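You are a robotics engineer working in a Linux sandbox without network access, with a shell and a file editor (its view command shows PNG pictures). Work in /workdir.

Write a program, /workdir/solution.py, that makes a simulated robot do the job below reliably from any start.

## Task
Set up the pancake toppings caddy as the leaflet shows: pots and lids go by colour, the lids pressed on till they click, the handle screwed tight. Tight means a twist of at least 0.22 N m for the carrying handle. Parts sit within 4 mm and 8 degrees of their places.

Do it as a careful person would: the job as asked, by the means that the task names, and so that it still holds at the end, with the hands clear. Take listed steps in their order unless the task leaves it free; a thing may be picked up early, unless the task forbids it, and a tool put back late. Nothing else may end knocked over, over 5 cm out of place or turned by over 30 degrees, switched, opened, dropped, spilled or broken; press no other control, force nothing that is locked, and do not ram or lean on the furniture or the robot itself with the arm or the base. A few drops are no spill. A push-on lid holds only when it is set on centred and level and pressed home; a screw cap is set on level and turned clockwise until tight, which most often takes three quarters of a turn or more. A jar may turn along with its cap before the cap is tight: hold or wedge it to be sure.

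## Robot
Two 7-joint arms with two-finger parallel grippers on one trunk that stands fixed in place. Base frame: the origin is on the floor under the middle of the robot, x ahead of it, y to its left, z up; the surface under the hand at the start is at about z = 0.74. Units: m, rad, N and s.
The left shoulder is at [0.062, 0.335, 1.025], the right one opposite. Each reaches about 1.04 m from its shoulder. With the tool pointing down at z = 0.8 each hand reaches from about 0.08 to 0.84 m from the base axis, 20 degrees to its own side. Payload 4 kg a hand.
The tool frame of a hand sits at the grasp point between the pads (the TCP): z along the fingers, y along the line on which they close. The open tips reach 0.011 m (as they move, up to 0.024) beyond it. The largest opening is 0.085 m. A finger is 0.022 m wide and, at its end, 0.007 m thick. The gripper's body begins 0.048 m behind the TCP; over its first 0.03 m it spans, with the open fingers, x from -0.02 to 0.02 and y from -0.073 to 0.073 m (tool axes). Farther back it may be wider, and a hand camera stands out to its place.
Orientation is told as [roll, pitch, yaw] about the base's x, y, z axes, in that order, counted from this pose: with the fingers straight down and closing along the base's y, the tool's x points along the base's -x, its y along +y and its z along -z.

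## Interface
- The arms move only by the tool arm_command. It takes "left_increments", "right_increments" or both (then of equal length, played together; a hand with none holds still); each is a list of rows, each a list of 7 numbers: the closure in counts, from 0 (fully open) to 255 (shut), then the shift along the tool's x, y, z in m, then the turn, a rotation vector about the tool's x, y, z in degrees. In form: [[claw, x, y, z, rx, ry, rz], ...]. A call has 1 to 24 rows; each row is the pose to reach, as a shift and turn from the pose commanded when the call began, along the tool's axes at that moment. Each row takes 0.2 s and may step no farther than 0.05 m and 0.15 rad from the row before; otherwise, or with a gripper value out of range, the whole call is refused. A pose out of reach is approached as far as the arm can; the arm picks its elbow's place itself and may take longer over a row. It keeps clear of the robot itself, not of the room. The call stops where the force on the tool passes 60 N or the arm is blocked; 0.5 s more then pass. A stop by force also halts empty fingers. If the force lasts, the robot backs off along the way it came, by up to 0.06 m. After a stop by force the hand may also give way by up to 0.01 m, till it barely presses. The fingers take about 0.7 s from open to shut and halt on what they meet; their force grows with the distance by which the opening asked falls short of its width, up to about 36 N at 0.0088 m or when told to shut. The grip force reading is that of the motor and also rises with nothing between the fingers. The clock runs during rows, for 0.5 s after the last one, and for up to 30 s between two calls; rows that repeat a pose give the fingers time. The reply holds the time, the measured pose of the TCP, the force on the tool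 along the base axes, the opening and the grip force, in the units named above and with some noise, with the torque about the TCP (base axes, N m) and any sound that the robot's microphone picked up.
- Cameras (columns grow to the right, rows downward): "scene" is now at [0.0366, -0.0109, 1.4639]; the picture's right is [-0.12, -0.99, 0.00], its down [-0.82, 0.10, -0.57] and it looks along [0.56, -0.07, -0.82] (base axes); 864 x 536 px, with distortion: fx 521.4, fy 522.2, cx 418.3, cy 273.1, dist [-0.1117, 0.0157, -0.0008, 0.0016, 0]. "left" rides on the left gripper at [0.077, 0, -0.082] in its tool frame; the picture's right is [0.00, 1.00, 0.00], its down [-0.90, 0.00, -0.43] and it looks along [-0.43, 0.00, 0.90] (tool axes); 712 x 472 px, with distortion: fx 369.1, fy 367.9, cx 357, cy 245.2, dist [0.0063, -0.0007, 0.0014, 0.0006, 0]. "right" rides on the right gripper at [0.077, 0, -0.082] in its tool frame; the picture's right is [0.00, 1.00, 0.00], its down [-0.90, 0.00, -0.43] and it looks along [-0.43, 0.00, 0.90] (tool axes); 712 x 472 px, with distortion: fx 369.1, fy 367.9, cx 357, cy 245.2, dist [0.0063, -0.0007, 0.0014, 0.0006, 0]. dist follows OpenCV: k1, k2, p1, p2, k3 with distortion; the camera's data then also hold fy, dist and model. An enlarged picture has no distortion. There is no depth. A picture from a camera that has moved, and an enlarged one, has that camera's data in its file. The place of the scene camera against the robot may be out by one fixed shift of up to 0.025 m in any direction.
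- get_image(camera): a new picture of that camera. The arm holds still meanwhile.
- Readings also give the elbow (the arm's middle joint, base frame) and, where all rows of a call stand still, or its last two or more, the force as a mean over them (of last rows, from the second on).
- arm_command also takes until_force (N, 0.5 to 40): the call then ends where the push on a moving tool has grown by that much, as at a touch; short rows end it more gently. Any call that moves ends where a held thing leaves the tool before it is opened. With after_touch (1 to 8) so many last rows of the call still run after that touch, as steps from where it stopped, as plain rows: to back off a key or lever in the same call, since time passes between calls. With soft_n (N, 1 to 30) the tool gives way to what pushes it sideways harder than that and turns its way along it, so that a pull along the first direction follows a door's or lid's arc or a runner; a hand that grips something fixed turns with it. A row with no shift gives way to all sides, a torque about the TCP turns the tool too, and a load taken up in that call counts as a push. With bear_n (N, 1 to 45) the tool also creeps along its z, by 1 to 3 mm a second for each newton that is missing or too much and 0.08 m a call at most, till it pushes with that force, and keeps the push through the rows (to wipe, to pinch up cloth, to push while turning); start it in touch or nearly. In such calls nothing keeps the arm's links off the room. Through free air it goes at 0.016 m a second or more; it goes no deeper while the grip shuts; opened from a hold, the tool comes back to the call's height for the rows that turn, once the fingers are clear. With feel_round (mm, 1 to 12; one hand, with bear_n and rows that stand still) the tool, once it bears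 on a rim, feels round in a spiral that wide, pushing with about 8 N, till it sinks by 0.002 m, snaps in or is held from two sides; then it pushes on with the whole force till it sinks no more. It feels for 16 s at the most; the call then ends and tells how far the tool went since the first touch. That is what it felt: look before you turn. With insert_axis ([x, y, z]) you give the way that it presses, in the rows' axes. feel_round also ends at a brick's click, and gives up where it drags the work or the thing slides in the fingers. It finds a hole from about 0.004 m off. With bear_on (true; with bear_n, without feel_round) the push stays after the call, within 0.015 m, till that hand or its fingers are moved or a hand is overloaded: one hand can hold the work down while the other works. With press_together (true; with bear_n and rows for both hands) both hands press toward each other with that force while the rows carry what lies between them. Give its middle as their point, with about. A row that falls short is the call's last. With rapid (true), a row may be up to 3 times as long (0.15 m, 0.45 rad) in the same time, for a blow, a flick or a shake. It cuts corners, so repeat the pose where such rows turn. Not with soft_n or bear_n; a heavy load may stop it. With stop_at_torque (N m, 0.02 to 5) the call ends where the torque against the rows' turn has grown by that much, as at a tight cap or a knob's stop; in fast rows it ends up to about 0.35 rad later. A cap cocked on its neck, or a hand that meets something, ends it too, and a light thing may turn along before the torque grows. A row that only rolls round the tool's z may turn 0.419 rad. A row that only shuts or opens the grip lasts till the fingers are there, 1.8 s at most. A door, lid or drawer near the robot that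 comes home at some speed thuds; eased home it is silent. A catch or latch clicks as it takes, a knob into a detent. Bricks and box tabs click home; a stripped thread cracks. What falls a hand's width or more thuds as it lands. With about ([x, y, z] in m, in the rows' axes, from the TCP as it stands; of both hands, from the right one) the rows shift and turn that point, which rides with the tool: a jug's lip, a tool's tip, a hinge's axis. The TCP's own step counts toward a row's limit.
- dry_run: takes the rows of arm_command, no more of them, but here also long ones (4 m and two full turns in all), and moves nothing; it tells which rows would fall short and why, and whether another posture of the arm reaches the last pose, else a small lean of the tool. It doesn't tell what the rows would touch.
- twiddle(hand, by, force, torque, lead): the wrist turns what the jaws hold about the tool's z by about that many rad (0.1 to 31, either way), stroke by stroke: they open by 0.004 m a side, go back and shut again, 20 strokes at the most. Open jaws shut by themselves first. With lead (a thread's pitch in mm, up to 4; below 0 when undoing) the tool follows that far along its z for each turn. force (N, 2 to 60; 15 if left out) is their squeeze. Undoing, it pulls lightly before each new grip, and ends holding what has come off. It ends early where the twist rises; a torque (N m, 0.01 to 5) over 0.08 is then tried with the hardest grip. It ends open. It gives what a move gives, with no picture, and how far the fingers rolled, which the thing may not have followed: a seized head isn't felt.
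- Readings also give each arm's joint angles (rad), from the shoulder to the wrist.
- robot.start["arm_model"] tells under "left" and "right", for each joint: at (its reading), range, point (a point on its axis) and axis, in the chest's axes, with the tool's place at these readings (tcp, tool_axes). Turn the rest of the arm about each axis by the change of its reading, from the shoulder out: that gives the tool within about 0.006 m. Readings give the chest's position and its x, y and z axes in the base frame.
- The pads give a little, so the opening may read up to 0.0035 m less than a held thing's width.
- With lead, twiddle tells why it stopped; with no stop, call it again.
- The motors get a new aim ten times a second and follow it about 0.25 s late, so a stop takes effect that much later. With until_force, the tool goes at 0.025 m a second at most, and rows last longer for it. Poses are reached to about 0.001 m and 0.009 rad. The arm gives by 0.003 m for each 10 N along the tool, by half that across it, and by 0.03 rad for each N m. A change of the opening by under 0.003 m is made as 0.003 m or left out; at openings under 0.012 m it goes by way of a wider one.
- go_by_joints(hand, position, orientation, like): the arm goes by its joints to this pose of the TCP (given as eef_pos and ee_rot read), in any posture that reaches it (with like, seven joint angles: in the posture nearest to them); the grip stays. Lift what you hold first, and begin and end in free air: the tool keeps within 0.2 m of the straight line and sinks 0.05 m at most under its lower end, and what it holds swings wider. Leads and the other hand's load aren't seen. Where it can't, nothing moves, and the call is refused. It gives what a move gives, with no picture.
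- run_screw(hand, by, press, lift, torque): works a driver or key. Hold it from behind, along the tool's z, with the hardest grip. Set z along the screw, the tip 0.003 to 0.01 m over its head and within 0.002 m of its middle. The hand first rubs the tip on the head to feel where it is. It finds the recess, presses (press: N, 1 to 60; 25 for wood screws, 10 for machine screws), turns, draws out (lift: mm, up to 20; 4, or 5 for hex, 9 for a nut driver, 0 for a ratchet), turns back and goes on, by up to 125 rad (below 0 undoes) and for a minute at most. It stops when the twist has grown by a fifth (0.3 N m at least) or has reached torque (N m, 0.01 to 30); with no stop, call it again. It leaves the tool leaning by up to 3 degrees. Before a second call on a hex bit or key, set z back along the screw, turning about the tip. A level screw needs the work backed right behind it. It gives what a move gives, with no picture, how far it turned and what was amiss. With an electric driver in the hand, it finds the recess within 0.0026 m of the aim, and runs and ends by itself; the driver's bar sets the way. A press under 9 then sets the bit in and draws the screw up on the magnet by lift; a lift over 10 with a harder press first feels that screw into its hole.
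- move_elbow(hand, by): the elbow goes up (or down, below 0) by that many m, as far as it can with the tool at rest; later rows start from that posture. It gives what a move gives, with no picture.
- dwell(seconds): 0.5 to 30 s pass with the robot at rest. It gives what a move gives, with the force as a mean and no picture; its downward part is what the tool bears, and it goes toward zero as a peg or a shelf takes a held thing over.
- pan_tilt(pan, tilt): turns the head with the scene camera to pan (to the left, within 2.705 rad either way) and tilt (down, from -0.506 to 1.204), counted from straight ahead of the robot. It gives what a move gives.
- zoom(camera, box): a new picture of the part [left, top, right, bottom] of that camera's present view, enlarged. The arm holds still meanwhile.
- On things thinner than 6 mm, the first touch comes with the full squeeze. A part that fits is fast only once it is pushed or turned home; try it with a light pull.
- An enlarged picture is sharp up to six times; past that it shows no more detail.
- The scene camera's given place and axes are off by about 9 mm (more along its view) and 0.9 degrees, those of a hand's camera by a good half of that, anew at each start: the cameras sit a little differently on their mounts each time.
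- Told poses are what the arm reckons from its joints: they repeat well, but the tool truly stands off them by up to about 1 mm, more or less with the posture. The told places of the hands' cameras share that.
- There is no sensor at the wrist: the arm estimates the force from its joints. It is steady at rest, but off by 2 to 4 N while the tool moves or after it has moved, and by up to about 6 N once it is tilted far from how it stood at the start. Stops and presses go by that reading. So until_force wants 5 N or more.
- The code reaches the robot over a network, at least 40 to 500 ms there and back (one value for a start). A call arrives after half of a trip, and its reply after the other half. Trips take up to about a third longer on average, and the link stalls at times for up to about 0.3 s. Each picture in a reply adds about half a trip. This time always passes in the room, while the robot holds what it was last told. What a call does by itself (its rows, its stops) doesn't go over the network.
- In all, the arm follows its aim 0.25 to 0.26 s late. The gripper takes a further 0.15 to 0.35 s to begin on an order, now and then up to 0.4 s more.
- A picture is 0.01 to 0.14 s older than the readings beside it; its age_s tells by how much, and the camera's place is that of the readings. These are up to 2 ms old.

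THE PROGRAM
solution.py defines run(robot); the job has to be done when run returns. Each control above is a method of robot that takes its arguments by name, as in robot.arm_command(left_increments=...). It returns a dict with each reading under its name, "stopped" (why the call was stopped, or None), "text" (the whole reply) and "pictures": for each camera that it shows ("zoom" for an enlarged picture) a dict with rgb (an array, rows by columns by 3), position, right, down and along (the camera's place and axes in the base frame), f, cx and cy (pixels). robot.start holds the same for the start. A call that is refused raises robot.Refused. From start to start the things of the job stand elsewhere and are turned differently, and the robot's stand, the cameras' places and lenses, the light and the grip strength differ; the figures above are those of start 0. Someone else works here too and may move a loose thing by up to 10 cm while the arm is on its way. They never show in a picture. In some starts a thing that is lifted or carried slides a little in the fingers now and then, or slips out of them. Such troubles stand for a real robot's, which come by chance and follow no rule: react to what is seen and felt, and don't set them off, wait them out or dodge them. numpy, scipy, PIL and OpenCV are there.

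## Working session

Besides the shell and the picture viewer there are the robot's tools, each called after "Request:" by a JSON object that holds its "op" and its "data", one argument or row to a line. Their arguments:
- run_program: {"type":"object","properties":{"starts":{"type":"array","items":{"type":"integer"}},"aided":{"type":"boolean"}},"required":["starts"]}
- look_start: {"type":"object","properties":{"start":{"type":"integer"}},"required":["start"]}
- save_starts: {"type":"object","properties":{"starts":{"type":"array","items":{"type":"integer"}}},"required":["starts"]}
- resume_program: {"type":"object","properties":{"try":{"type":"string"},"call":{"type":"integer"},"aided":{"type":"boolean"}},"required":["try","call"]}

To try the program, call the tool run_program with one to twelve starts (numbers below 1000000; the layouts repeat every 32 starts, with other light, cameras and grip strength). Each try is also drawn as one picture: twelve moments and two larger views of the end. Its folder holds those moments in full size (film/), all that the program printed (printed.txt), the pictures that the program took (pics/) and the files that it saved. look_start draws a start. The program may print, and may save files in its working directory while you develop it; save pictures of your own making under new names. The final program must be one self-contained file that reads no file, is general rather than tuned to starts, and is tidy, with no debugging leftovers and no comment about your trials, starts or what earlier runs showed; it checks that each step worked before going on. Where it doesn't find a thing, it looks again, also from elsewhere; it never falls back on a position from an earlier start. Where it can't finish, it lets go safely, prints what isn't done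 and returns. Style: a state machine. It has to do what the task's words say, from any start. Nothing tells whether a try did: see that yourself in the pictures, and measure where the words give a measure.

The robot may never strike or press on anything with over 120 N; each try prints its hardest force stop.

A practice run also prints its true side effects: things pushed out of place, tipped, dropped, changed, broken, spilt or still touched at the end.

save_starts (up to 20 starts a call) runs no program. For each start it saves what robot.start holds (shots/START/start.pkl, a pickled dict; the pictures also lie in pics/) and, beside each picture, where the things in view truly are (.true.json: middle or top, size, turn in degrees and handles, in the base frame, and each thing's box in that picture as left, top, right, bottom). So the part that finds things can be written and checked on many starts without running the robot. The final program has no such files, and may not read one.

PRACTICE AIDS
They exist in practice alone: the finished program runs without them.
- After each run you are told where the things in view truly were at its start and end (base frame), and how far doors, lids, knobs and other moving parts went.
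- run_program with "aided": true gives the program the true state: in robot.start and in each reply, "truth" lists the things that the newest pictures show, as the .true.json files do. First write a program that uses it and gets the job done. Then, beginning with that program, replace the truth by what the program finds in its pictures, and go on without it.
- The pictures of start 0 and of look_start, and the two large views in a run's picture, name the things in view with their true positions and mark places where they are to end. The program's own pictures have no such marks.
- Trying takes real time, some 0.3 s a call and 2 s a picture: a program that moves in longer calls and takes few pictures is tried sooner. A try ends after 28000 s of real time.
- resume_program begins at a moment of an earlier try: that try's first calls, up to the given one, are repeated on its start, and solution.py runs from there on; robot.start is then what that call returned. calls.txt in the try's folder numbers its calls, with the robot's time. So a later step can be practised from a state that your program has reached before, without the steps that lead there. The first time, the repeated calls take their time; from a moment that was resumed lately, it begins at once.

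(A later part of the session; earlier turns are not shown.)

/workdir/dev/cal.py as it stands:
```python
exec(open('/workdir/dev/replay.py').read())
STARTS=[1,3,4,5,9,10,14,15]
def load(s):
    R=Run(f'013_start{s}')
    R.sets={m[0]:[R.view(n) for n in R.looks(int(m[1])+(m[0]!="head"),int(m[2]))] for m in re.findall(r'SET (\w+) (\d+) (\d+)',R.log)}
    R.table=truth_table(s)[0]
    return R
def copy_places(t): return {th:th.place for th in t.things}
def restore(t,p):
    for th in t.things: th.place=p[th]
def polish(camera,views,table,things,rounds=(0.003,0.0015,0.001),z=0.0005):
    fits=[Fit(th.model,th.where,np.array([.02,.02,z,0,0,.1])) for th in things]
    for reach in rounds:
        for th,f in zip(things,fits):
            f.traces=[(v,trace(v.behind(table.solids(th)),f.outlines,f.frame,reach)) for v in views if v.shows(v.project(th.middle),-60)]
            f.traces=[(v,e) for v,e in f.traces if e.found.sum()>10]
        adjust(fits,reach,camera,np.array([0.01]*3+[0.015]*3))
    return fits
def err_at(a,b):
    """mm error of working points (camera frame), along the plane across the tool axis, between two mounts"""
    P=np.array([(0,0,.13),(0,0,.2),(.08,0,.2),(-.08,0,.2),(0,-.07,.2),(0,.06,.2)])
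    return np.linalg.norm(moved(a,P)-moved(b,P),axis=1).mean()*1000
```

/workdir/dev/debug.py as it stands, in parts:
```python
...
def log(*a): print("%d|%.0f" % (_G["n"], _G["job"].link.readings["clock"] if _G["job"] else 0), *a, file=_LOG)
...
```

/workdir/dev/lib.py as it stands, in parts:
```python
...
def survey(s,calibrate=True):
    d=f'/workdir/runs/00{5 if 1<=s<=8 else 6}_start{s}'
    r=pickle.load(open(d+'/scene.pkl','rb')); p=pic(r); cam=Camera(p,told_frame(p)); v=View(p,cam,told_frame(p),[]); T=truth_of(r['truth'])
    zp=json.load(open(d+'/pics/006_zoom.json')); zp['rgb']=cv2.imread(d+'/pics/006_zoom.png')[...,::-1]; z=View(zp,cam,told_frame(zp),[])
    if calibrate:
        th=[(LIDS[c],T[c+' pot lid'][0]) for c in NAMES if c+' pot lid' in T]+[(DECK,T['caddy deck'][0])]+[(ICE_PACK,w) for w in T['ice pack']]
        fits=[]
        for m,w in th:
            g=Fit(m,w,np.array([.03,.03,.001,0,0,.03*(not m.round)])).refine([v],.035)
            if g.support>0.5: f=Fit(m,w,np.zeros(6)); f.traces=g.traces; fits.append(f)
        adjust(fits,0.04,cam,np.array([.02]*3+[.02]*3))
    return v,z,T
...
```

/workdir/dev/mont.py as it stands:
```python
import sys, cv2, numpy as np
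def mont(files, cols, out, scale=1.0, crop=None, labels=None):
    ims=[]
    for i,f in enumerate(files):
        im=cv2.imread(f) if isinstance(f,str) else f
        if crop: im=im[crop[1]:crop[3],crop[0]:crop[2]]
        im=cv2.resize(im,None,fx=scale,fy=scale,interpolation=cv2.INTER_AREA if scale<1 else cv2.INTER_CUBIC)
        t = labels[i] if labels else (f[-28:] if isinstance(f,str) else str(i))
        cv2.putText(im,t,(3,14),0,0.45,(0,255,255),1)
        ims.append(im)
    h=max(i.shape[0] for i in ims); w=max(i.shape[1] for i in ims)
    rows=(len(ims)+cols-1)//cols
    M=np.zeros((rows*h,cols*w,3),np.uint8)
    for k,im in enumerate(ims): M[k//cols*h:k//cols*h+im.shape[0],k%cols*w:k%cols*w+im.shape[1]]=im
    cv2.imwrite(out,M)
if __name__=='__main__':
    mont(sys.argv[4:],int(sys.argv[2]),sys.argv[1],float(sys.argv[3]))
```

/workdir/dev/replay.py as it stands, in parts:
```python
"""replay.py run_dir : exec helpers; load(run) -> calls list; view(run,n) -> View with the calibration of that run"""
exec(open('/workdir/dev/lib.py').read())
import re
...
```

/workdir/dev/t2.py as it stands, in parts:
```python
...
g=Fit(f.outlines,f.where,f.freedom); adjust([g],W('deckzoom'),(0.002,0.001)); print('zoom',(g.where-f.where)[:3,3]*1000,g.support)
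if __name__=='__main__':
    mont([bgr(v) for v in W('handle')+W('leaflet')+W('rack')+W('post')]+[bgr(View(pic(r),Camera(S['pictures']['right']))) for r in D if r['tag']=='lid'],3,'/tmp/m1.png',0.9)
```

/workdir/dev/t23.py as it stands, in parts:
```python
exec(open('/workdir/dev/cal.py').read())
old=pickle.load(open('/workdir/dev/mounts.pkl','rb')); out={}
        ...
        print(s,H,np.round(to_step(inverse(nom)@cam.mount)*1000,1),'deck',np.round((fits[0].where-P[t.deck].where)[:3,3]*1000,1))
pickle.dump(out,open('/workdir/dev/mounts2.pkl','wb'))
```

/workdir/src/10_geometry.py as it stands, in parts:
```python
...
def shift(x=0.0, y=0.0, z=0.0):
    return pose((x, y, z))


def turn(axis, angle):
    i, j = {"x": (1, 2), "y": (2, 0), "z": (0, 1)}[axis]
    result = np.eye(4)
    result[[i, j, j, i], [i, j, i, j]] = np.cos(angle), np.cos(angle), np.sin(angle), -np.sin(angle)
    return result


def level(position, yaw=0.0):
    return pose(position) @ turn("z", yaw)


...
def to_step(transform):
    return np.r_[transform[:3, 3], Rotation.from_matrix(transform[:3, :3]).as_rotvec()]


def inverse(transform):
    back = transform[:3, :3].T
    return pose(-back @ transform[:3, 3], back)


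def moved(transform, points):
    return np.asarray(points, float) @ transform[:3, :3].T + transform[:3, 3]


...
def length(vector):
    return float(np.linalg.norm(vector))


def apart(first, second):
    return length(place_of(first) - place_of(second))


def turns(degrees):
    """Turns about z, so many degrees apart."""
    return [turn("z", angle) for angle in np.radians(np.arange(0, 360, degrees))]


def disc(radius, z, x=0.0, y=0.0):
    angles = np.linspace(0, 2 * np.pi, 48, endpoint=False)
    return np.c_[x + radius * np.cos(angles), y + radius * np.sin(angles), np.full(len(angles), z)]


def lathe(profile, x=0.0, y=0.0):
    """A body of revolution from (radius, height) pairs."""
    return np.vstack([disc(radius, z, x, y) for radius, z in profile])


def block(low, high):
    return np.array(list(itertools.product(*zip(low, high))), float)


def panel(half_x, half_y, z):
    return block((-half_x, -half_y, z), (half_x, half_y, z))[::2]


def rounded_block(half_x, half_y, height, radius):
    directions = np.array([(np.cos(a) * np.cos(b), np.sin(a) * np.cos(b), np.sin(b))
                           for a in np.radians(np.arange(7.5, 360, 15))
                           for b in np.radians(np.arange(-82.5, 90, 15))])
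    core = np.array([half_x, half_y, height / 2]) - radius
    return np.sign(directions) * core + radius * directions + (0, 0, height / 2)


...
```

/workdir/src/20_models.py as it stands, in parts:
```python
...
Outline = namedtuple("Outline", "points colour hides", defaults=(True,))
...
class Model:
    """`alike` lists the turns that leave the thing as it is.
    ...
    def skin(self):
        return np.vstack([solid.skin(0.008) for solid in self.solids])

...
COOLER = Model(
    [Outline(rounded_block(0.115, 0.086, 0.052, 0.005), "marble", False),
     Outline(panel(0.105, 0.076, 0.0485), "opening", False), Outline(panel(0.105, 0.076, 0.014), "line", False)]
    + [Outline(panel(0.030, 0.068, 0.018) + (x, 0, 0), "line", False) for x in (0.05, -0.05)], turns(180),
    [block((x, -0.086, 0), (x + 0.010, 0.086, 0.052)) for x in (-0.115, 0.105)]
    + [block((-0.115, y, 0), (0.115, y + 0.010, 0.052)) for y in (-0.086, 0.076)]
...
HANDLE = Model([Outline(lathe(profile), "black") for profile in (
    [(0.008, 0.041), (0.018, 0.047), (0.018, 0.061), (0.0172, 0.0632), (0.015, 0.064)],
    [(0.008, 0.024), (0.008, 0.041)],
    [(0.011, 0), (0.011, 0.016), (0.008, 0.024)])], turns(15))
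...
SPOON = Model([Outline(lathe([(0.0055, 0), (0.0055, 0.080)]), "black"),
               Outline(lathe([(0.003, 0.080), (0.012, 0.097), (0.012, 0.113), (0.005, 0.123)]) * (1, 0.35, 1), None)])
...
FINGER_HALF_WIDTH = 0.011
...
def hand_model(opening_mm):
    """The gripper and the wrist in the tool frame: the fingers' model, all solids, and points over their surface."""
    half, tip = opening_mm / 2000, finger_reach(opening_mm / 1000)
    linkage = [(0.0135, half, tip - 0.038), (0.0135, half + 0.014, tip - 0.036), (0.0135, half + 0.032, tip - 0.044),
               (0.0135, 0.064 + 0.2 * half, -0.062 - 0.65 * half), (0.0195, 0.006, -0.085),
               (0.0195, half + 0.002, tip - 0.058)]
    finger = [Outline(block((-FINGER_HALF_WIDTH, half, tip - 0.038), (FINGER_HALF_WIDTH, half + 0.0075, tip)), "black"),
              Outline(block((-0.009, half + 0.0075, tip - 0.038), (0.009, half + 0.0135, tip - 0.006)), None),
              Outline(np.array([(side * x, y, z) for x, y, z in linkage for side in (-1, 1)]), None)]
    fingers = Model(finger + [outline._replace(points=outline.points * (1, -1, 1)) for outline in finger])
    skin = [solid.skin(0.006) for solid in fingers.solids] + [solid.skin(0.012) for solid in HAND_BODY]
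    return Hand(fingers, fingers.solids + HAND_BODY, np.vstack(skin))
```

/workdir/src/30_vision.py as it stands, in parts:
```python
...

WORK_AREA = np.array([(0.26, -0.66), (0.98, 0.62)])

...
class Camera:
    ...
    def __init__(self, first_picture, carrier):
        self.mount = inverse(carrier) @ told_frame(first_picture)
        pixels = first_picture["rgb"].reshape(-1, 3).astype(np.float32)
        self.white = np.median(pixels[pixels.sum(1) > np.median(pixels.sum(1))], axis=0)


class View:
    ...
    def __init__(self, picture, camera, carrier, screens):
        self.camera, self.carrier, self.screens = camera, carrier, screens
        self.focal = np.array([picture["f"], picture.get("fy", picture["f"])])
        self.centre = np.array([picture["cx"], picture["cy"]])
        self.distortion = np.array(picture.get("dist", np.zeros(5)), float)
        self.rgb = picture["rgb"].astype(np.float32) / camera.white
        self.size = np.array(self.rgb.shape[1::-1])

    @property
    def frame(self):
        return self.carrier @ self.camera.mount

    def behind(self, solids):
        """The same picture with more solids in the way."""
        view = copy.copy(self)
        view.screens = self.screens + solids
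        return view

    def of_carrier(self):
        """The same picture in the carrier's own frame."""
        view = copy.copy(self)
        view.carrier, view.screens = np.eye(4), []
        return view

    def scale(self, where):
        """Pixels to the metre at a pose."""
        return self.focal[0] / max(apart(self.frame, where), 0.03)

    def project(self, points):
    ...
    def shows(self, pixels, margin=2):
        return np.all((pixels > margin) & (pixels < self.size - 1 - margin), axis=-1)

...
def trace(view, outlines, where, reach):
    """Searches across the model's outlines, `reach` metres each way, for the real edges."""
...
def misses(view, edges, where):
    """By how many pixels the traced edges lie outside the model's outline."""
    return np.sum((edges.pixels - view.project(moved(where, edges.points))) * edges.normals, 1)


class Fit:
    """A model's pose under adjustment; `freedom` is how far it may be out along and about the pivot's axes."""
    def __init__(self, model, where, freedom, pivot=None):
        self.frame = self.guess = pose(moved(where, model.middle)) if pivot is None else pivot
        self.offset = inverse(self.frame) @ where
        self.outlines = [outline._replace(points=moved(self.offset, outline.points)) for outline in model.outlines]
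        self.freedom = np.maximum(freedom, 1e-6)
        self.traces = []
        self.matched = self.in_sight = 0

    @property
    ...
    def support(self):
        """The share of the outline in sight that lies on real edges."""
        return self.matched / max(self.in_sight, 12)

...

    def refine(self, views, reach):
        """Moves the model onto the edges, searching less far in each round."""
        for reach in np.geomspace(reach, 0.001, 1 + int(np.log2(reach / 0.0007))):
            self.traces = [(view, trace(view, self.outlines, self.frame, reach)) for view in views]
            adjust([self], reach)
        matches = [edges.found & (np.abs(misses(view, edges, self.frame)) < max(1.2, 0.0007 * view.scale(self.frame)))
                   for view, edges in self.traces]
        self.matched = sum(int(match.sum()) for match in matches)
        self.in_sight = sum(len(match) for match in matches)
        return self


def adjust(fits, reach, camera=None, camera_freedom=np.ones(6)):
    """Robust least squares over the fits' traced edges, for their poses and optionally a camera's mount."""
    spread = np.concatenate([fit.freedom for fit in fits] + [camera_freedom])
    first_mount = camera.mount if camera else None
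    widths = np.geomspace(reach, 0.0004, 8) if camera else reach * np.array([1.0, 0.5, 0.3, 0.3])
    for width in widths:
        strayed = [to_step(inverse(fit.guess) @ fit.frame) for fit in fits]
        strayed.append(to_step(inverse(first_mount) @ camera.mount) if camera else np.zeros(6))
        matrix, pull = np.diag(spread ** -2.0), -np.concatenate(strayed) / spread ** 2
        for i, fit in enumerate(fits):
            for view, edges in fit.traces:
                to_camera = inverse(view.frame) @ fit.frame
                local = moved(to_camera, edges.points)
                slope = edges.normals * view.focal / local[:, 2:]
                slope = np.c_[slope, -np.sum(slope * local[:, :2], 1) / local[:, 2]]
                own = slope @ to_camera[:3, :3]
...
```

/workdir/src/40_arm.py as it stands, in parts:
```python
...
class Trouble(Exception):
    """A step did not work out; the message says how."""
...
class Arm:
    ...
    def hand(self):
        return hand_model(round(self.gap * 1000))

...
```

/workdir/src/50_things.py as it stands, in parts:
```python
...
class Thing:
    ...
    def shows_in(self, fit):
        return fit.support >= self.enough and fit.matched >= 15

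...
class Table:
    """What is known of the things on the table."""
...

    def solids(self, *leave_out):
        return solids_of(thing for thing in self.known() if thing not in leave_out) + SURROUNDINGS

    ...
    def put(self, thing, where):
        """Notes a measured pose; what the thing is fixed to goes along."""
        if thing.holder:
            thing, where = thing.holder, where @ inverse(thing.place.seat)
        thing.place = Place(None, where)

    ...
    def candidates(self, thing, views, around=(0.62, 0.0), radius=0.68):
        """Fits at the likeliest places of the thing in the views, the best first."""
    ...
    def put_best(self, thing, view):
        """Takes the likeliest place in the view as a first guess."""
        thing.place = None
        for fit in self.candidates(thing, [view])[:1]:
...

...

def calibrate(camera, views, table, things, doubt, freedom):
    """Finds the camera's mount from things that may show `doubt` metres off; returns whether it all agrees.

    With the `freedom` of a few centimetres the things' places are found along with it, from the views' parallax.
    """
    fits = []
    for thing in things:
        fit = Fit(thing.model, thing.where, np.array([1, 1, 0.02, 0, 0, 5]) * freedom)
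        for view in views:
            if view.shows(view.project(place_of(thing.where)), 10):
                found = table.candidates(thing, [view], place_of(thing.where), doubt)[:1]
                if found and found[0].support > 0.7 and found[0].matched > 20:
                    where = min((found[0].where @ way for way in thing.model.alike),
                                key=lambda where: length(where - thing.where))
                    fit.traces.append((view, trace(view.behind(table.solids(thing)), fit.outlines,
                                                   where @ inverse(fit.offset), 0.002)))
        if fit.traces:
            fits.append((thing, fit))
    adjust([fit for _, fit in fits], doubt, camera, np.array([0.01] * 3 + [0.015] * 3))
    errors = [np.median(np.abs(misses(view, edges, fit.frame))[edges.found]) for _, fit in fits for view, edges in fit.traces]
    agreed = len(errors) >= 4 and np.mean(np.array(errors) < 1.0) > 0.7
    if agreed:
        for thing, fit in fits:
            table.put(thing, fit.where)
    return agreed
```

```bash
cd /workdir && python3 - <<'E'
p='src/20_models.py'; s=open(p).read()
a=s.index('    finger = [Outline(block((-FINGER_HALF_WIDTH'); b=s.index('    skin = [solid.skin(0.006)')
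s=s[:a]+'''    pad = block((-FINGER_HALF_WIDTH, half, tip - 0.038), (FINGER_HALF_WIDTH, half + 0.0075, tip))
    pad_outline = block((-FINGER_HALF_WIDTH, half + 0.0002, tip - 0.038), (0.0085, half + 0.0085, tip - 0.0005))
    backing = [block((-0.009, half + 0.0075, tip - 0.038), (0.009, half + 0.0135, tip - 0.006)),
               np.array([(side * x, y, z) for x, y, z in linkage for side in (-1, 1)])]
    mirrors = ((1, 1, 1), (1, -1, 1))
    fingers = Model([Outline(body * mirror, "black" if body is pad_outline else None)
                     for mirror in mirrors for body in [pad_outline] + backing],
                    bodies=[body * mirror for mirror in mirrors for body in [pad] + backing])
'''+s[b:]
open(p,'w').write(s)

p='src/30_vision.py'; s=open(p).read()
a=s.index('    def refine(self, views, reach):'); b=s.index('def adjust(')
s=s[:a]+'''    def retrace(self, views, reach):
        self.traces = [(view, trace(view, self.outlines, self.frame, reach)) for view in views]

    def refine(self, views, reach):
        """Moves the model onto the edges, searching less far in each round."""
        for reach in narrowing(reach):
            self.retrace(views, reach)
            adjust([self], reach)
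        return self


def narrowing(reach):
    return np.geomspace(reach, 0.001, 1 + int(np.log2(reach / 0.0007)))


'''+s[b:]
s=s.replace('''        self.traces = []
        self.matched = self.in_sight = 0
''','''        self.traces = []
''')
s=s.replace('''    @property
    def support(self):''','''    @property
    def in_sight(self):
        return sum(len(edges.found) for _, edges in self.traces)

    @property
    def matched(self):
        """How many points of the outline lie on real edges."""
        return sum(np.sum(abs(misses(view, edges, self.frame))[edges.found] < max(1.2, 0.0009 * view.scale(self.frame)))
                   for view, edges in self.traces)

    @property
    def support(self):''').replace('''        """The share of the outline in sight that lies on real edges."""
''','')
s=s.replace('''def adjust(fits, reach, camera=None, camera_freedom=np.ones(6)):''','''def adjust(fits, reach, camera=None):''').replace("[camera_freedom]","[MOUNT_FREEDOM]")
s=s.replace('''WORK_AREA =''','''MOUNT_FREEDOM = np.array([0.01, 0.01, 0.01, 0.015, 0.015, 0.015])
WORK_AREA =''')
s=s.replace('''    first_mount = camera.mount if camera else None
''','').replace("inverse(first_mount) @ camera.mount","inverse(camera.told_mount) @ camera.mount").replace("self.mount = inverse(carrier)","self.mount = self.told_mount = inverse(carrier)")
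open(p,'w').write(s)

p='src/50_things.py'; s=open(p).read()
s=s[:s.index('def calibrate(')]+'''def align(camera, sightings, reach):
    """Moves the camera's mount, and the fits as far as they are free, onto the edges in each fit's views."""
    for reach in narrowing(reach):
        for fit, views in sightings:
            fit.retrace(views, reach)
        adjust([fit for fit, _ in sightings], reach, camera)


def calibrate_hand(arm, views, table):
    """Finds the camera's mount from the fingers and from the parallax of things; returns the things it measured."""
    fingers = Fit(arm.hand.fingers, np.eye(4), (0.0003, 0.0003, 0.0004, 0, 0, 0.002), np.eye(4))
    sightings = {arm: (fingers, [view.of_carrier() for view in views])}
    align(arm.camera, sightings.values(), 0.012)
    for thing in table.landmarks():
        showing = [view for view in views if view.shows(view.project(thing.middle), 30)]
        nearest = sorted(showing, key=lambda view: length(view.project(thing.middle) - view.centre))[:1]
        for found in table.candidates(thing, nearest, thing.middle, 0.06)[:1] if len(showing) > 1 else []:
            sightings[thing] = (Fit(thing.model, found.where, (0.02, 0.02, 0.0005, 0, 0, 0.1)),
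                                [view.behind(table.solids(thing)) for view in showing])
    align(arm.camera, sightings.values(), 0.008)
    measured = [thing for thing, (fit, _) in sightings.items() if thing is not arm and thing.shows_in(fit)]
    if fingers.support < 0.5 or sum(sightings[thing][0].matched for thing in measured) < 200:
        raise Trouble(f"the {arm.name} camera's pictures do not agree")
    for thing in measured:
        table.put(thing, sightings[thing][0].where)
    return measured


def calibrate_head(view, table, seen):
    """Finds the camera's mount from things that the hands have measured since the view showed them as `seen`."""
    sightings = []
    for thing, where in seen.items():
        fit, views = Fit(thing.model, thing.where, (0.0005, 0.0005, 0, 0, 0, 0.005)), [view.behind(table.solids(thing))]
        where = min((where @ way for way in thing.model.alike), key=lambda where: length(where - thing.where))
        fit.traces = [(view, trace(view, fit.outlines, where @ inverse(fit.offset), 0.002))]
        sightings.append((fit, views))
    adjust([fit for fit, _ in sightings], 0.06, view.camera)
    align(view.camera, sightings, 0.004)
    if sum(thing.shows_in(fit) for thing, (fit, _) in zip(seen, sightings)) < 3:
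        raise Trouble("the head's picture does not agree with the hands'")


'''
s=s.replace('''    def solids(self, *leave_out):''','''    def landmarks(self):
        """The things whose outlines are sharp enough to calibrate a camera by."""
        return [part for part in self.parts if part.place and part.model not in (HANDLE, SPOON)]

    def solids(self, *leave_out):''')
open(p,'w').write(s)
p='dev/lib.py'; s=open(p).read()
s=s.replace("adjust(fits,0.04,cam,np.array([.02]*3+[.02]*3))","adjust(fits,0.04,cam)")
open(p,'w').write(s)
p='dev/cal.py'; s=open(p).read()
s=s.replace("adjust(fits,reach,camera,np.array([0.01]*3+[0.015]*3))","adjust(fits,reach,camera)")
open(p,'w').write(s)
E
cat > dev/t27.py <<'E'
exec(open('/workdir/dev/cal.py').read())
import time,types
M=pickle.load(open('/workdir/dev/mounts2.pkl','rb')); N=int(sys.argv[1])
for s in map(int,sys.argv[2:]):
    R=load(s); T=R.table; t=Table(); wide=R.sets['head'][0]; wide.screens=[]
    for th in t.search_order: t.put_best(th,wide)
    seen={th:th.where for th in t.landmarks()}; got=[]; out=[]
    def tr(th): return min((o.where for o in T.things if o.model is th.model),key=lambda w:apart(w,th.where))
    for h,k in(('left','Ldeck'),('right','Rlids')):
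        arm=type('A',(),dict(camera=R.cams[h],hand=hand_model(85),name=h))(); t0=time.process_time()
        m=calibrate_hand(arm,R.sets[k][:N],t); got+=m
        out.append('%s %d err %.1f max %.1f %.0fs'%(h[0],len(m),err_at(arm.camera.mount,M[s,h]),max(apart(th.where,tr(th)) for th in m)*1000,time.process_time()-t0))
    calibrate_head(wide,t,{th:seen[th] for th in got})
    e=[]
    for th in t.landmarks()+[t.cooler]:
        f=t.fit(th,[wide],th.where,0.02); e.append(apart(f.where,tr(th))*1000)
    print(s,*out,'head',np.round(to_step(wide.camera.mount)*1000),np.round(e,1))
E
(python3 dev/t27.py 6 1 3 4 5 & python3 dev/t27.py 6 9 10 14 15; wait); (python3 dev/t27.py 4 1 3 4 5 & python3 dev/t27.py 4 9 10 14 15; wait) | cut -c1-70
```

```text
9 l 1 err 0.8 max 1.0 1s r 7 err 0.3 max 2.3 1s head [-0.  7. 33. 16.  2.  5.] [2.  0.4 1.2 1.4 0.9 1.5 8.9 1.3 1.4 0.7 3.2 3.6]
10 l 1 err 0.2 max 0.4 1s r 6 err 0.2 max 2.8 1s head [ -1.   4.  13.  10. -10.   5.] [1.1 0.6 0.9 0.1 1.8 1.  5.  0.7 1.  0.3 6.1 2.4]
14 l 1 err 0.2 max 0.8 1s r 6 err 0.1 max 3.0 1s head [-4. -3. 13.  2.  1. 23.] [3.2 2.3 0.7 1.  0.5 1.4 6.  0.8 0.5 0.9 1.  2.8]
15 l 1 err 0.9 max 1.3 1s r 8 err 0.3 max 3.2 1s head [ 5.  0. 18.  5. 14. -1.] [1.1 1.  1.4 1.9 1.5 1.9 4.1 0.2 0.9 0.7 4.  3.1]
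1 l 1 err 0.5 max 1.3 1s r 6 err 0.3 max 1.1 1s head [ 4. 12. 12.  4. -4. -6.] [1.2 0.8 1.1 0.7 1.3 1.6 5.4 0.5 0.9 1.  2.5 3.4]
3 l 1 err 0.7 max 1.2 1s r 7 err 0.3 max 1.7 1s head [-7.  2. 21. 11.  7. -3.] [0.6 0.5 0.9 1.5 1.  2.  4.  0.5 1.4 0.4 4.4 4.3]
4 l 2 err 0.9 max 0.9 1s r 5 err 0.4 max 2.3 1s head [-2.  7. 18.  0. -8.  3.] [ 0.8  0.5  1.   0.9  2.2  3.1  4.9  0.7  0.6  0.4 10.7  2.7]
5 l 1 err 0.4 max 0.8 1s r 8 err 0.2 max 1.5 1s head [14.  9. 15. 12. -4. -3.] [1.9 0.6 1.  0.3 0.8 2.1 3.2 0.6 1.1 1.  2.4 3.5]
9 l 1 err 0.9 max 1.0 1s r 6 err 0.2 max 1.7 1s head [-0.  5. 33. 14. 
10 l 1 err 0.4 max 0.4 1s r 5 err 0.3 max 0.9 1s head [-1.  3. 14. 10.
14 l 1 err 0.2 max 0.7 1s r 5 err 0.1 max 1.0 1s head [-4. -2. 13.  3.
15 l 1 err 0.9 max 1.3 1s r 5 err 0.4 max 1.2 1s head [ 5.  1. 18.  6.
1 l 1 err 0.6 max 1.3 1s r 6 err 0.2 max 1.1 1s head [ 4. 13. 12.  5. 
3 l 1 err 0.7 max 1.2 1s r 7 err 0.3 max 1.8 1s head [-7.  2. 21. 11. 
4 l 2 err 1.1 max 0.8 1s r 5 err 0.4 max 2.4 1s head [-2.  7. 18. -0. 
5 l 1 err 0.5 max 0.8 1s r 7 err 0.3 max 1.1 1s head [14.  8. 15. 11. 
```

```bash
cd /workdir && cat >> dev/cal.py <<'E'
def calibrated(s):
    R=load(s); C=pickle.load(open('/workdir/dev/mounts3.pkl','rb'))
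    for h in('left','right','scene'): R.cams[h].mount=C[s,h]
    return R
E
cat > dev/t28.py <<'E'
exec(open('/workdir/dev/cal.py').read())
out={}
for s in STARTS:
    R=load(s); t=Table(); wide=R.sets['head'][0]
    for th in t.search_order: t.put_best(th,wide)
    seen={th:th.where for th in t.landmarks()}; got=[]
    for h,k in(('left','Ldeck'),('right','Rlids')):
        arm=type('A',(),dict(camera=R.cams[h],hand=hand_model(85),name=h))(); got+=calibrate_hand(arm,R.sets[k][:5],t)
    calibrate_head(wide,t,{th:seen[th] for th in got})
    for h in('left','right','scene'): out[s,h]=R.cams[h].mount
pickle.dump(out,open('/workdir/dev/mounts3.pkl','wb'))
E
python3 dev/t28.py; cat > dev/t29.py <<'E'
exec(open('/workdir/dev/cal.py').read())
R=calibrated(3); t=R.table; vs=R.sets['Lcool']
f=t.fit(t.cooler,vs,t.cooler.where,0.01); print(to_step(inverse(t.cooler.where)@f.where)*1000,f.support)
cv2.imwrite('/tmp/a.png',np.hstack([cv2.resize(bgr(vs[2],230),None,fx=2,fy=2,interpolation=cv2.INTER_CUBIC)]))
E
python3 dev/t29.py
```

```text
[ 1.7745  0.2475  0.2499  0.      0.     -3.7214] 0.5387409200968523
```

View /tmp/a.png

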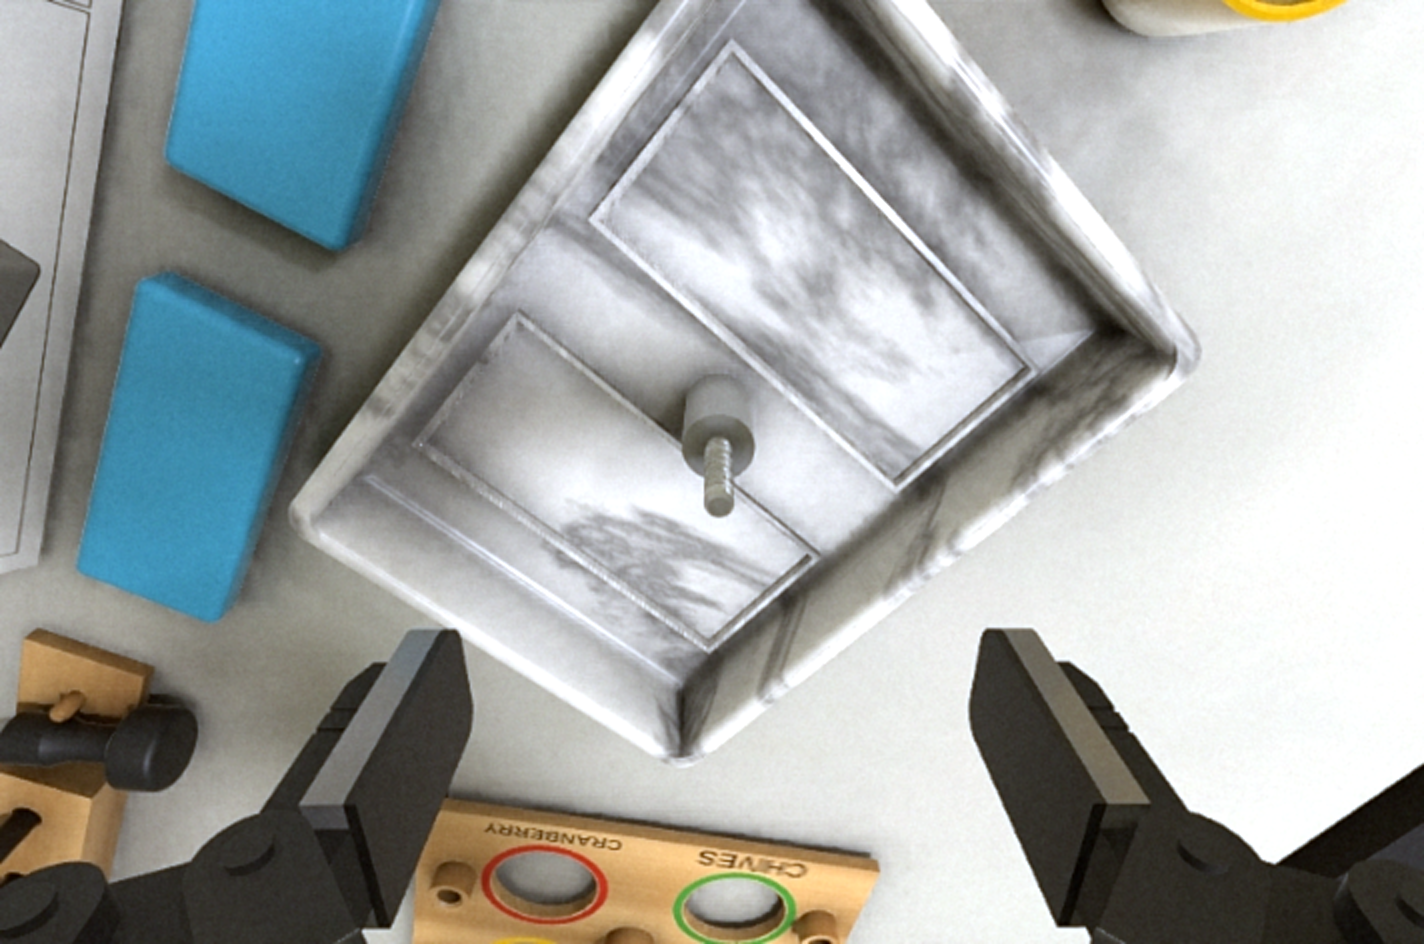

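```bash
cd /workdir && cat > dev/t30.py <<'E'
exec(open('/workdir/dev/cal.py').read())
from scipy.optimize import minimize
D=[]
for s in STARTS:
    R=calibrated(s)
    for k in('Lcool','Rcool'):
        vs=R.sets[k]
        for v in vs:
            g=np.log(v.rgb.mean(-1)+0.05); g=cv2.GaussianBlur(g,(0,0),0.5); v.g=np.dstack([cv2.Sobel(g,-1,1,0),cv2.Sobel(g,-1,0,1)])/8
        D.append([s,k,vs,R.table.cooler.where.copy()])
def energy(vs,where,pts,tan,mask=None):
    e=[]
    for v in vs:
        P=moved(where,pts); px=v.project(P); t=v.project(P+tan@where[:3,:3].T*1e-4)-px; t/=np.linalg.norm(t,axis=-1,keepdims=True)
        g=cv2.remap(v.g,px[...,0].astype(np.float32),px[...,1].astype(np.float32),cv2.INTER_LINEAR)
        x=np.abs(g[...,0]*t[...,1]-g[...,1]*t[...,0]); e.append(np.tanh(x/0.04).mean(-1))
    return np.mean(e,0)
A=np.linspace(0,2*np.pi,40,endpoint=False)
def circles(r,z):
    r,z=np.broadcast_arrays(np.ravel(r),np.ravel(z)); return np.stack([r[:,None]*np.cos(A),r[:,None]*np.sin(A),z[:,None]+0*A],-1),np.stack([-np.sin(A),np.cos(A),0*A],-1)[None]
def show(E,xs,zs,k=8):
    im=cv2.applyColorMap(cv2.resize(np.uint8(255*(E-E.min())/np.ptp(E))[::-1],None,fx=k,fy=k,interpolation=cv2.INTER_CUBIC),cv2.COLORMAP_TURBO)
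    for i,x in enumerate(xs):
        if round(x*1e4)%50==0: cv2.line(im,(i*k+k//2,0),(i*k+k//2,5000),(255,255,255),1); cv2.putText(im,'%.0f'%(x*1000),(i*k+k,12),0,0.4,(255,255,255),1)
    for i,z in enumerate(zs[::-1]):
        if round(z*1e4)%50==0: cv2.line(im,(0,i*k+k//2),(5000,i*k+k//2),(255,255,255),1); cv2.putText(im,'%.0f'%(z*1000),(0,i*k),0,0.4,(255,255,255),1)
    return im
if __name__=='__main__' and sys.argv[1:]==['post']:
    rs=np.arange(0.001,0.016,0.0005); zs=np.arange(0.01,0.095,0.001); Rr,Z=np.meshgrid(rs,zs)
    E=np.mean([energy(vs,w,*circles(Rr,Z)) for s,k,vs,w in D],0).reshape(Z.shape)
    from scipy.ndimage import maximum_filter
    for i,j in sorted(zip(*np.nonzero(E==maximum_filter(E,5))),key=lambda p:-E[p])[:6]: print('r %.1f z %.1f E %.2f'%(rs[j]*1000,zs[i]*1000,E[i,j]))
E
python3 dev/t30.py post
```

```text
r 3.0 z 86.0 E 0.81
r 1.0 z 43.0 E 0.76
r 4.0 z 52.0 E 0.76
r 11.0 z 50.0 E 0.75
r 4.0 z 74.0 E 0.73
r 4.0 z 66.0 E 0.71
```

```bash
cd /workdir && cat >> dev/t30.py <<'E'
U=np.linspace(-1,1,41)
def lines(u,z,axis,half):
    """both mirrored lines at distance u from the middle along `axis`, running +-half along the other"""
    u,z=np.broadcast_arrays(np.ravel(u),np.ravel(z)); S=np.r_[U*0+1,U*0-1]; W=np.r_[U,U]*half
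    P=np.stack([u[:,None]*S,W+0*u[:,None],z[:,None]+0*S],-1); t=np.array([0,1.,0])
    return (P,t) if axis==0 else (P[...,[1,0,2]],t[[1,0,2]])
if sys.argv[1:]==['map']:
    for d in D:
        s,k,vs,w=d
        def f(x): return -energy(vs,w@shift(x[0],x[1],0),*circles([0.003,0.011],[0.086,0.0505])).sum()
        g=[(f((a,b)),a,b) for a in np.arange(-.002,.0021,.0005) for b in np.arange(-.002,.0021,.0005)]; x=minimize(f,min(g)[1:],method='Nelder-Mead',options=dict(xatol=2e-5,initial_simplex=np.array(min(g)[1:])+np.array([[0,0],[3e-4,0],[0,3e-4]]))).x
        w1=w@shift(*x,0); ys=np.radians(np.arange(-1,1.01,0.05))
        e=[energy(vs,w1@turn('z',y),*lines([.019,.021,.079,.081],.018,0,.06)).sum()+energy(vs,w1@turn('z',y),*lines([.067,.069],.018,1,.075)).sum() for y in ys]
        d[3]=w1@turn('z',ys[np.argmax(e)]); print(s,k,np.round((d[3]-w)[:2,3]*1000,1),'%.2f'%np.degrees(ys[np.argmax(e)]),end=' | ')
    pickle.dump({(s,k):w for s,k,vs,w in D},open('/workdir/dev/coolers.pkl','wb'))
    ims=[]
    for axis,lo,hi,z0,z1,half in((0,.012,.028,.006,.026,.06),(0,.072,.088,.006,.026,.06),(1,.061,.081,.006,.026,.075),(0,.098,.120,.038,.058,.06),(1,.069,.091,.038,.058,.09),(0,.098,.120,-.002,.018,.06)):
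        xs=np.arange(lo,hi,0.00025); zs=np.arange(z0,z1-1e-6,0.00025); X,Z=np.meshgrid(xs,zs)
        E=np.mean([energy(vs,w,*lines(X,Z,axis,half)) for s,k,vs,w in D],0).reshape(Z.shape); ims.append(np.pad(show(E,xs,zs,5),((0,4),(0,0),(0,0))))
    W=max(i.shape[1] for i in ims)+4; ims=[np.pad(i,((0,0),(0,W-i.shape[1]),(0,0))) for i in ims]
    cv2.imwrite('/tmp/a.png',np.vstack([np.hstack(ims[:3]),np.hstack(ims[3:])]))
    rs=np.arange(0.008,0.014,0.00025); zs=np.arange(0.046,0.056,0.00025); Rr,Z=np.meshgrid(rs,zs)
    E=np.mean([energy(vs,w,*circles(Rr,Z)) for s,k,vs,w in D],0); print('\nbase',Rr.ravel()[E.argmax()],Z.ravel()[E.argmax()],E.max())
    rs=np.arange(0.002,0.005,0.00025); zs=np.arange(0.082,0.09,0.00025); Rr,Z=np.meshgrid(rs,zs)
    E=np.mean([energy(vs,w,*circles(Rr,Z)) for s,k,vs,w in D],0); print('tip',Rr.ravel()[E.argmax()],Z.ravel()[E.argmax()],E.max())
E
python3 dev/t30.py map
```

```text
1 Lcool [-0.8 -0.4] -1.00 | 1 Rcool [-0.   0.2] 0.90 | 3 Lcool [-0.1  0. ] -0.25 | 3 Rcool [0.6 0.9] -0.75 | 4 Lcool [0.6 1.2] -0.60 | 4 Rcool [-0.1  0.4] 0.05 | 5 Lcool [-0.4  0.8] 0.00 | 5 Rcool [-0.2  0.5] -0.65 | 9 Lcool [-0.  -0.3] -0.10 | 9 Rcool [ 0.2 -0.3] -0.25 | 10 Lcool [-0.3  0.1] 0.05 | 10 Rcool [-0.7  0.6] -0.10 | 14 Lcool [-0.3 -0.8] -0.10 | 14 Rcool [-0.2 -0.8] -0.25 | 15 Lcool [-0.8  0.1] -0.80 | 15 Rcool [0.1 1.1] 0.30 | 
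base 0.011000000000000003 0.0505 0.7939150584298535
tip 0.003000000000000001 0.08600000000000001 0.8588490799447319
```

View /tmp/a.png

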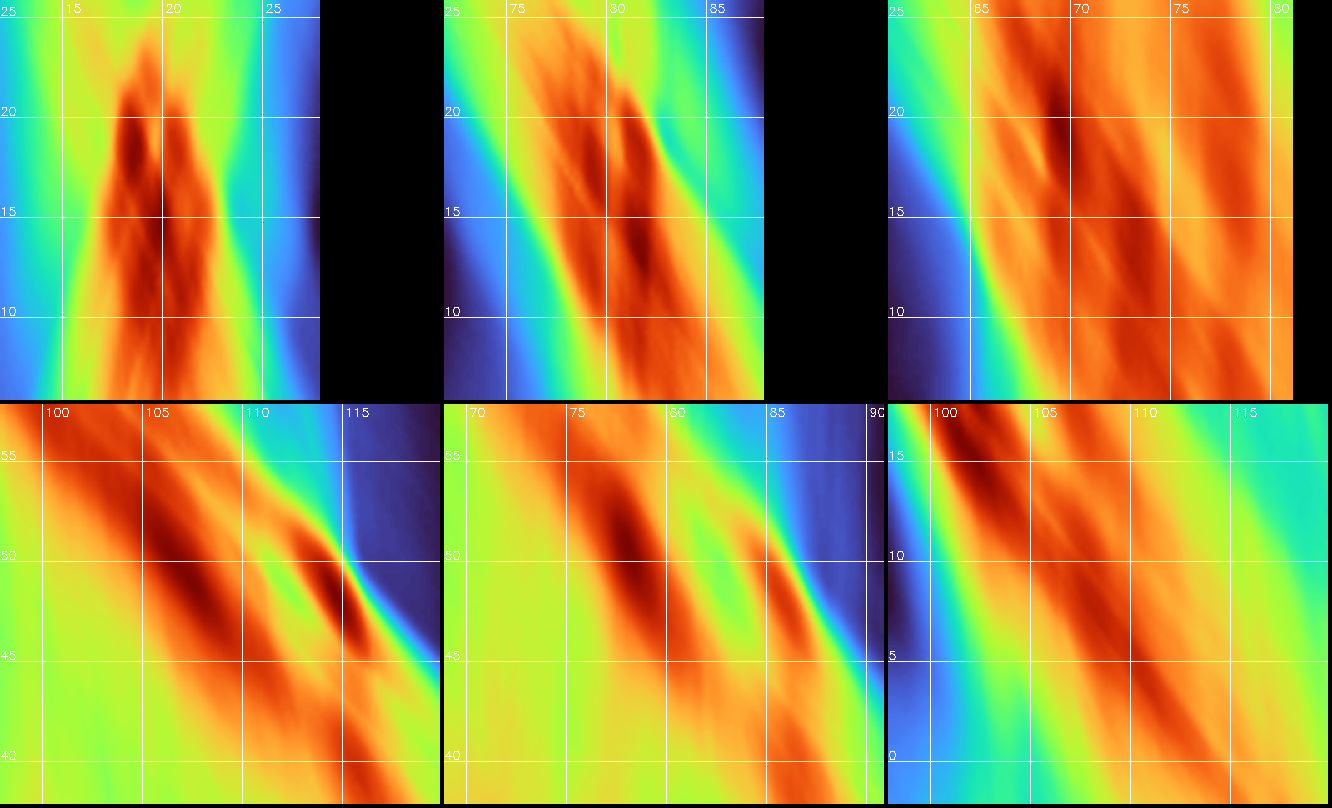

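```bash
cd /workdir && cat > dev/t31.py <<'E'
exec(open('/workdir/dev/cal.py').read())
W=pickle.load(open('/workdir/dev/coolers.pkl','rb'))
sil=Outline(rounded_block(0.115,0.086,0.0515,0.005),"marble",False); sil2=sil._replace(colour='edge')
LINES=("opening","line","edge")
opening=Outline(panel(0.1065,0.078,0.050),"opening",False); blind=Outline(panel(0.1065,0.078,0.050),"opening",False)
discs=[Outline(disc(0.003,0.086),"edge",False),Outline(disc(0.011,0.0505),"edge",False)]
thread=Outline(lathe([(0.004,0.0505),(0.004,0.085),(0.003,0.086)]),"edge",True)
ridge2=[Outline(panel(a,b,0.0185)+(x,0,0),"line",False) for x in(.05,-.05) for a,b in((.0293,.0672),(.0314,.0694))]
ridge1=[Outline(panel(.0303,.0683,0.017)+(x,0,0),"line",False) for x in(.05,-.05)]
V={'old':COOLER.outlines,'sil':[sil],'sil2':[sil2],'sil+d':[sil]+discs,'sil2+d':[sil2]+discs,'sil+d+o':[sil,opening]+discs,'sil+d+o+r2':[sil,opening]+discs+ridge2,'sil2+d+o+r2':[sil2,opening]+discs+ridge2,'sil2+t':[sil2,thread,discs[1]]}
Rs={s:calibrated(s) for s in STARTS}; rng=np.random.default_rng(0)
for name,ol in V.items():
    m=Model(ol,turns(180)); multi=[]; single=[]; sup=[]; lr=[]
    for s,R in Rs.items():
        t=R.table; t.cooler.model=m; two=[]
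        for k in('Lcool','Rcool'):
            w=W[s,k].copy(); w[:3,:3]=t.cooler.where[:3,:3]
            g=lambda: w@level(np.r_[rng.uniform(-.004,.004,2),0],rng.uniform(-.02,.02))
            f=t.fit(t.cooler,R.sets[k],g(),0.008); multi.append(to_step(inverse(w)@f.where)[[0,1,5]]); sup.append(f.support); two.append(multi[-1])
            for v in R.sets[k]: single.append(to_step(inverse(f.where)@t.fit(t.cooler,[v],g(),0.008).where)[[0,1,5]])
        lr.append(two[0][2]-two[1][2])
    rms=lambda a:np.round(np.sqrt(np.mean(np.square(a),0))*1000,2); mx=lambda a:np.round(np.abs(a).max(0)*1000,1)
    print('%-12s'%name,'multi',rms(multi),mx(multi),'LRyaw',rms(lr),mx(lr),'single',rms(single),mx(single),'sup %.2f %.2f'%(np.mean(sup),min(sup)))
E
python3 dev/t31.py
```

```text
Traceback (most recent call last):
  File "/workdir/dev/t31.py", line 13, in <module>
    m=Model(ol,turns(180)); multi=[]; single=[]; sup=[]; lr=[]
  File "/workdir/src/20_models.py", line 22, in __init__
    self.solids = [Solid(body) for body in bodies or [outline.points for outline in outlines]]
                   ~~~~~^^^^^^
  File "/workdir/src/10_geometry.py", line 109, in __init__
    hull = ConvexHull(points)
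  File "scipy/spatial/_qhull.pyx", line 2492, in scipy.spatial._qhull.ConvexHull.__init__
  File "scipy/spatial/_qhull.pyx", line 356, in scipy.spatial._qhull._Qhull.__init__
scipy.spatial._qhull.QhullError: QH6154 Qhull precision error: Initial simplex is flat (facet 1 is coplanar with the interior point)

While executing:  | qhull i Qt
Options selected for Qhull 2020.2.r 2020/08/31:
  run-id 422824759  incidence  Qtriangulate  _pre-merge  _zero-centrum
  _max-width 0.21  Error-roundoff 1.5e-16  _one-merge 1e-15
  _near-inside 5.1e-15  Visible-distance 2.9e-16  U-max-coplanar 2.9e-16
  Width-outside 5.8e-16  _wide-facet 1.7e-15  _maxoutside 1.2e-15

The input to qhull appears to be less than 3 dimensional, or a
computation has overflowed.

Qhull could not construct a clearly convex simplex from points:
- p3(v4):   0.1 0.076 0.049
- p1(v3):  -0.1 0.076 0.049
- p2(v2):   0.1 -0.076 0.049
- p0(v1):  -0.1 -0.076 0.049

The center point is coplanar with a facet, or a vertex is coplanar
with a neighboring facet.  The maximum round off error for
computing distances is 1.5e-16.  The center point, facets and distances
to the center point are as follows:

center point        0        0   0.0485

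facet p1 p2 p0 distance=    0
facet p3 p2 p0 distance=    0
facet p3 p1 p0 distance=    0
facet p3 p1 p2 distance=    0

These points either have a maximum or minimum x-coordinate, or
they maximize the determinant for k coordinates.  Trial points
are first selected from points that maximize a coordinate.

The min and max coordinates for each dimension are:
  0:    -0.105     0.105  difference= 0.21
  1:    -0.076     0.076  difference= 0.152
  2:    0.0485    0.0485  difference=    0

If the input should be full dimensional, you have several options that
may determine an initial simplex:
  - use 'QJ'  to joggle the input and make it full dimensional
  - use 'QbB' to scale the points to the unit cube
  - use 'QR0' to randomly rotate the input for different maximum points
  - use 'Qs'  to search all points for the initial simplex
  - use 'En'  to specify a maximum roundoff error less than 1.5e-16.
  - trace execution with 'T3' to see the determinant for each point.

If the input is lower dimensional:
  - use 'QJ' to joggle the input and make it full dimensional
  - use 'Qbk:0Bk:0' to delete coordinate k from the input.  You should
    pick the coordinate with the least range.  The hull will have the
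    correct topology.
  - determine the flat containing the points, rotate the points
    into a coordinate plane, and delete the other coordinates.
  - add one or more points to make the input full dimensional.
```

```bash
cd /workdir && sed -i 's/m=Model(ol,turns(180));/m=Model(ol,turns(180),[b.points for b in COOLER.solids]);/' dev/t31.py && python3 dev/t31.py 2>&1 | tail -12
```

```text
old          multi [1.02 1.34 3.2 ] [1.7 2.3 6. ] LRyaw 3.09 5.8 single [1.61 1.95 3.7 ] [ 3.9  5.4 12.7] sup 0.58 0.49
sil          multi [0.38 0.27 3.19] [1.  0.6 5.4] LRyaw 3.16 5.6 single [0.66 1.17 2.26] [3.3 5.6 8.6] sup 0.73 0.60
sil2         multi [0.26 0.23 3.33] [0.6 0.6 5.9] LRyaw 2.66 4.8 single [0.85 0.85 1.55] [3.8 5.6 4.6] sup 0.85 0.80
sil+d        multi [0.24 0.23 3.37] [0.5 0.6 6.4] LRyaw 3.46 5.2 single [0.43 1.76 2.14] [ 1.7 11.8  7. ] sup 0.75 0.63
sil2+d       multi [0.24 0.21 3.31] [0.6 0.6 5.8] LRyaw 2.7 4.8 single [0.39 0.25 1.59] [1.9 0.8 4.6] sup 0.85 0.78
sil+d+o      multi [0.33 0.21 3.16] [0.7 0.6 6.2] LRyaw 2.43 3.5 single [0.38 0.42 1.87] [1.7 2.4 5. ] sup 0.73 0.67
sil+d+o+r2   multi [0.23 0.19 2.9 ] [0.5 0.5 5.8] LRyaw 2.11 3.0 single [0.22 0.23 0.99] [0.8 0.6 3.1] sup 0.82 0.77
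sil2+d+o+r2  multi [0.23 0.19 2.88] [0.5 0.5 5.6] LRyaw 1.99 2.8 single [0.21 0.22 0.95] [0.8 0.6 2.7] sup 0.85 0.81
sil2+t       multi [0.23 0.21 3.3 ] [0.5 0.6 5.9] LRyaw 2.68 4.5 single [0.39 0.23 1.67] [1.9 0.7 4.4] sup 0.85 0.79
```

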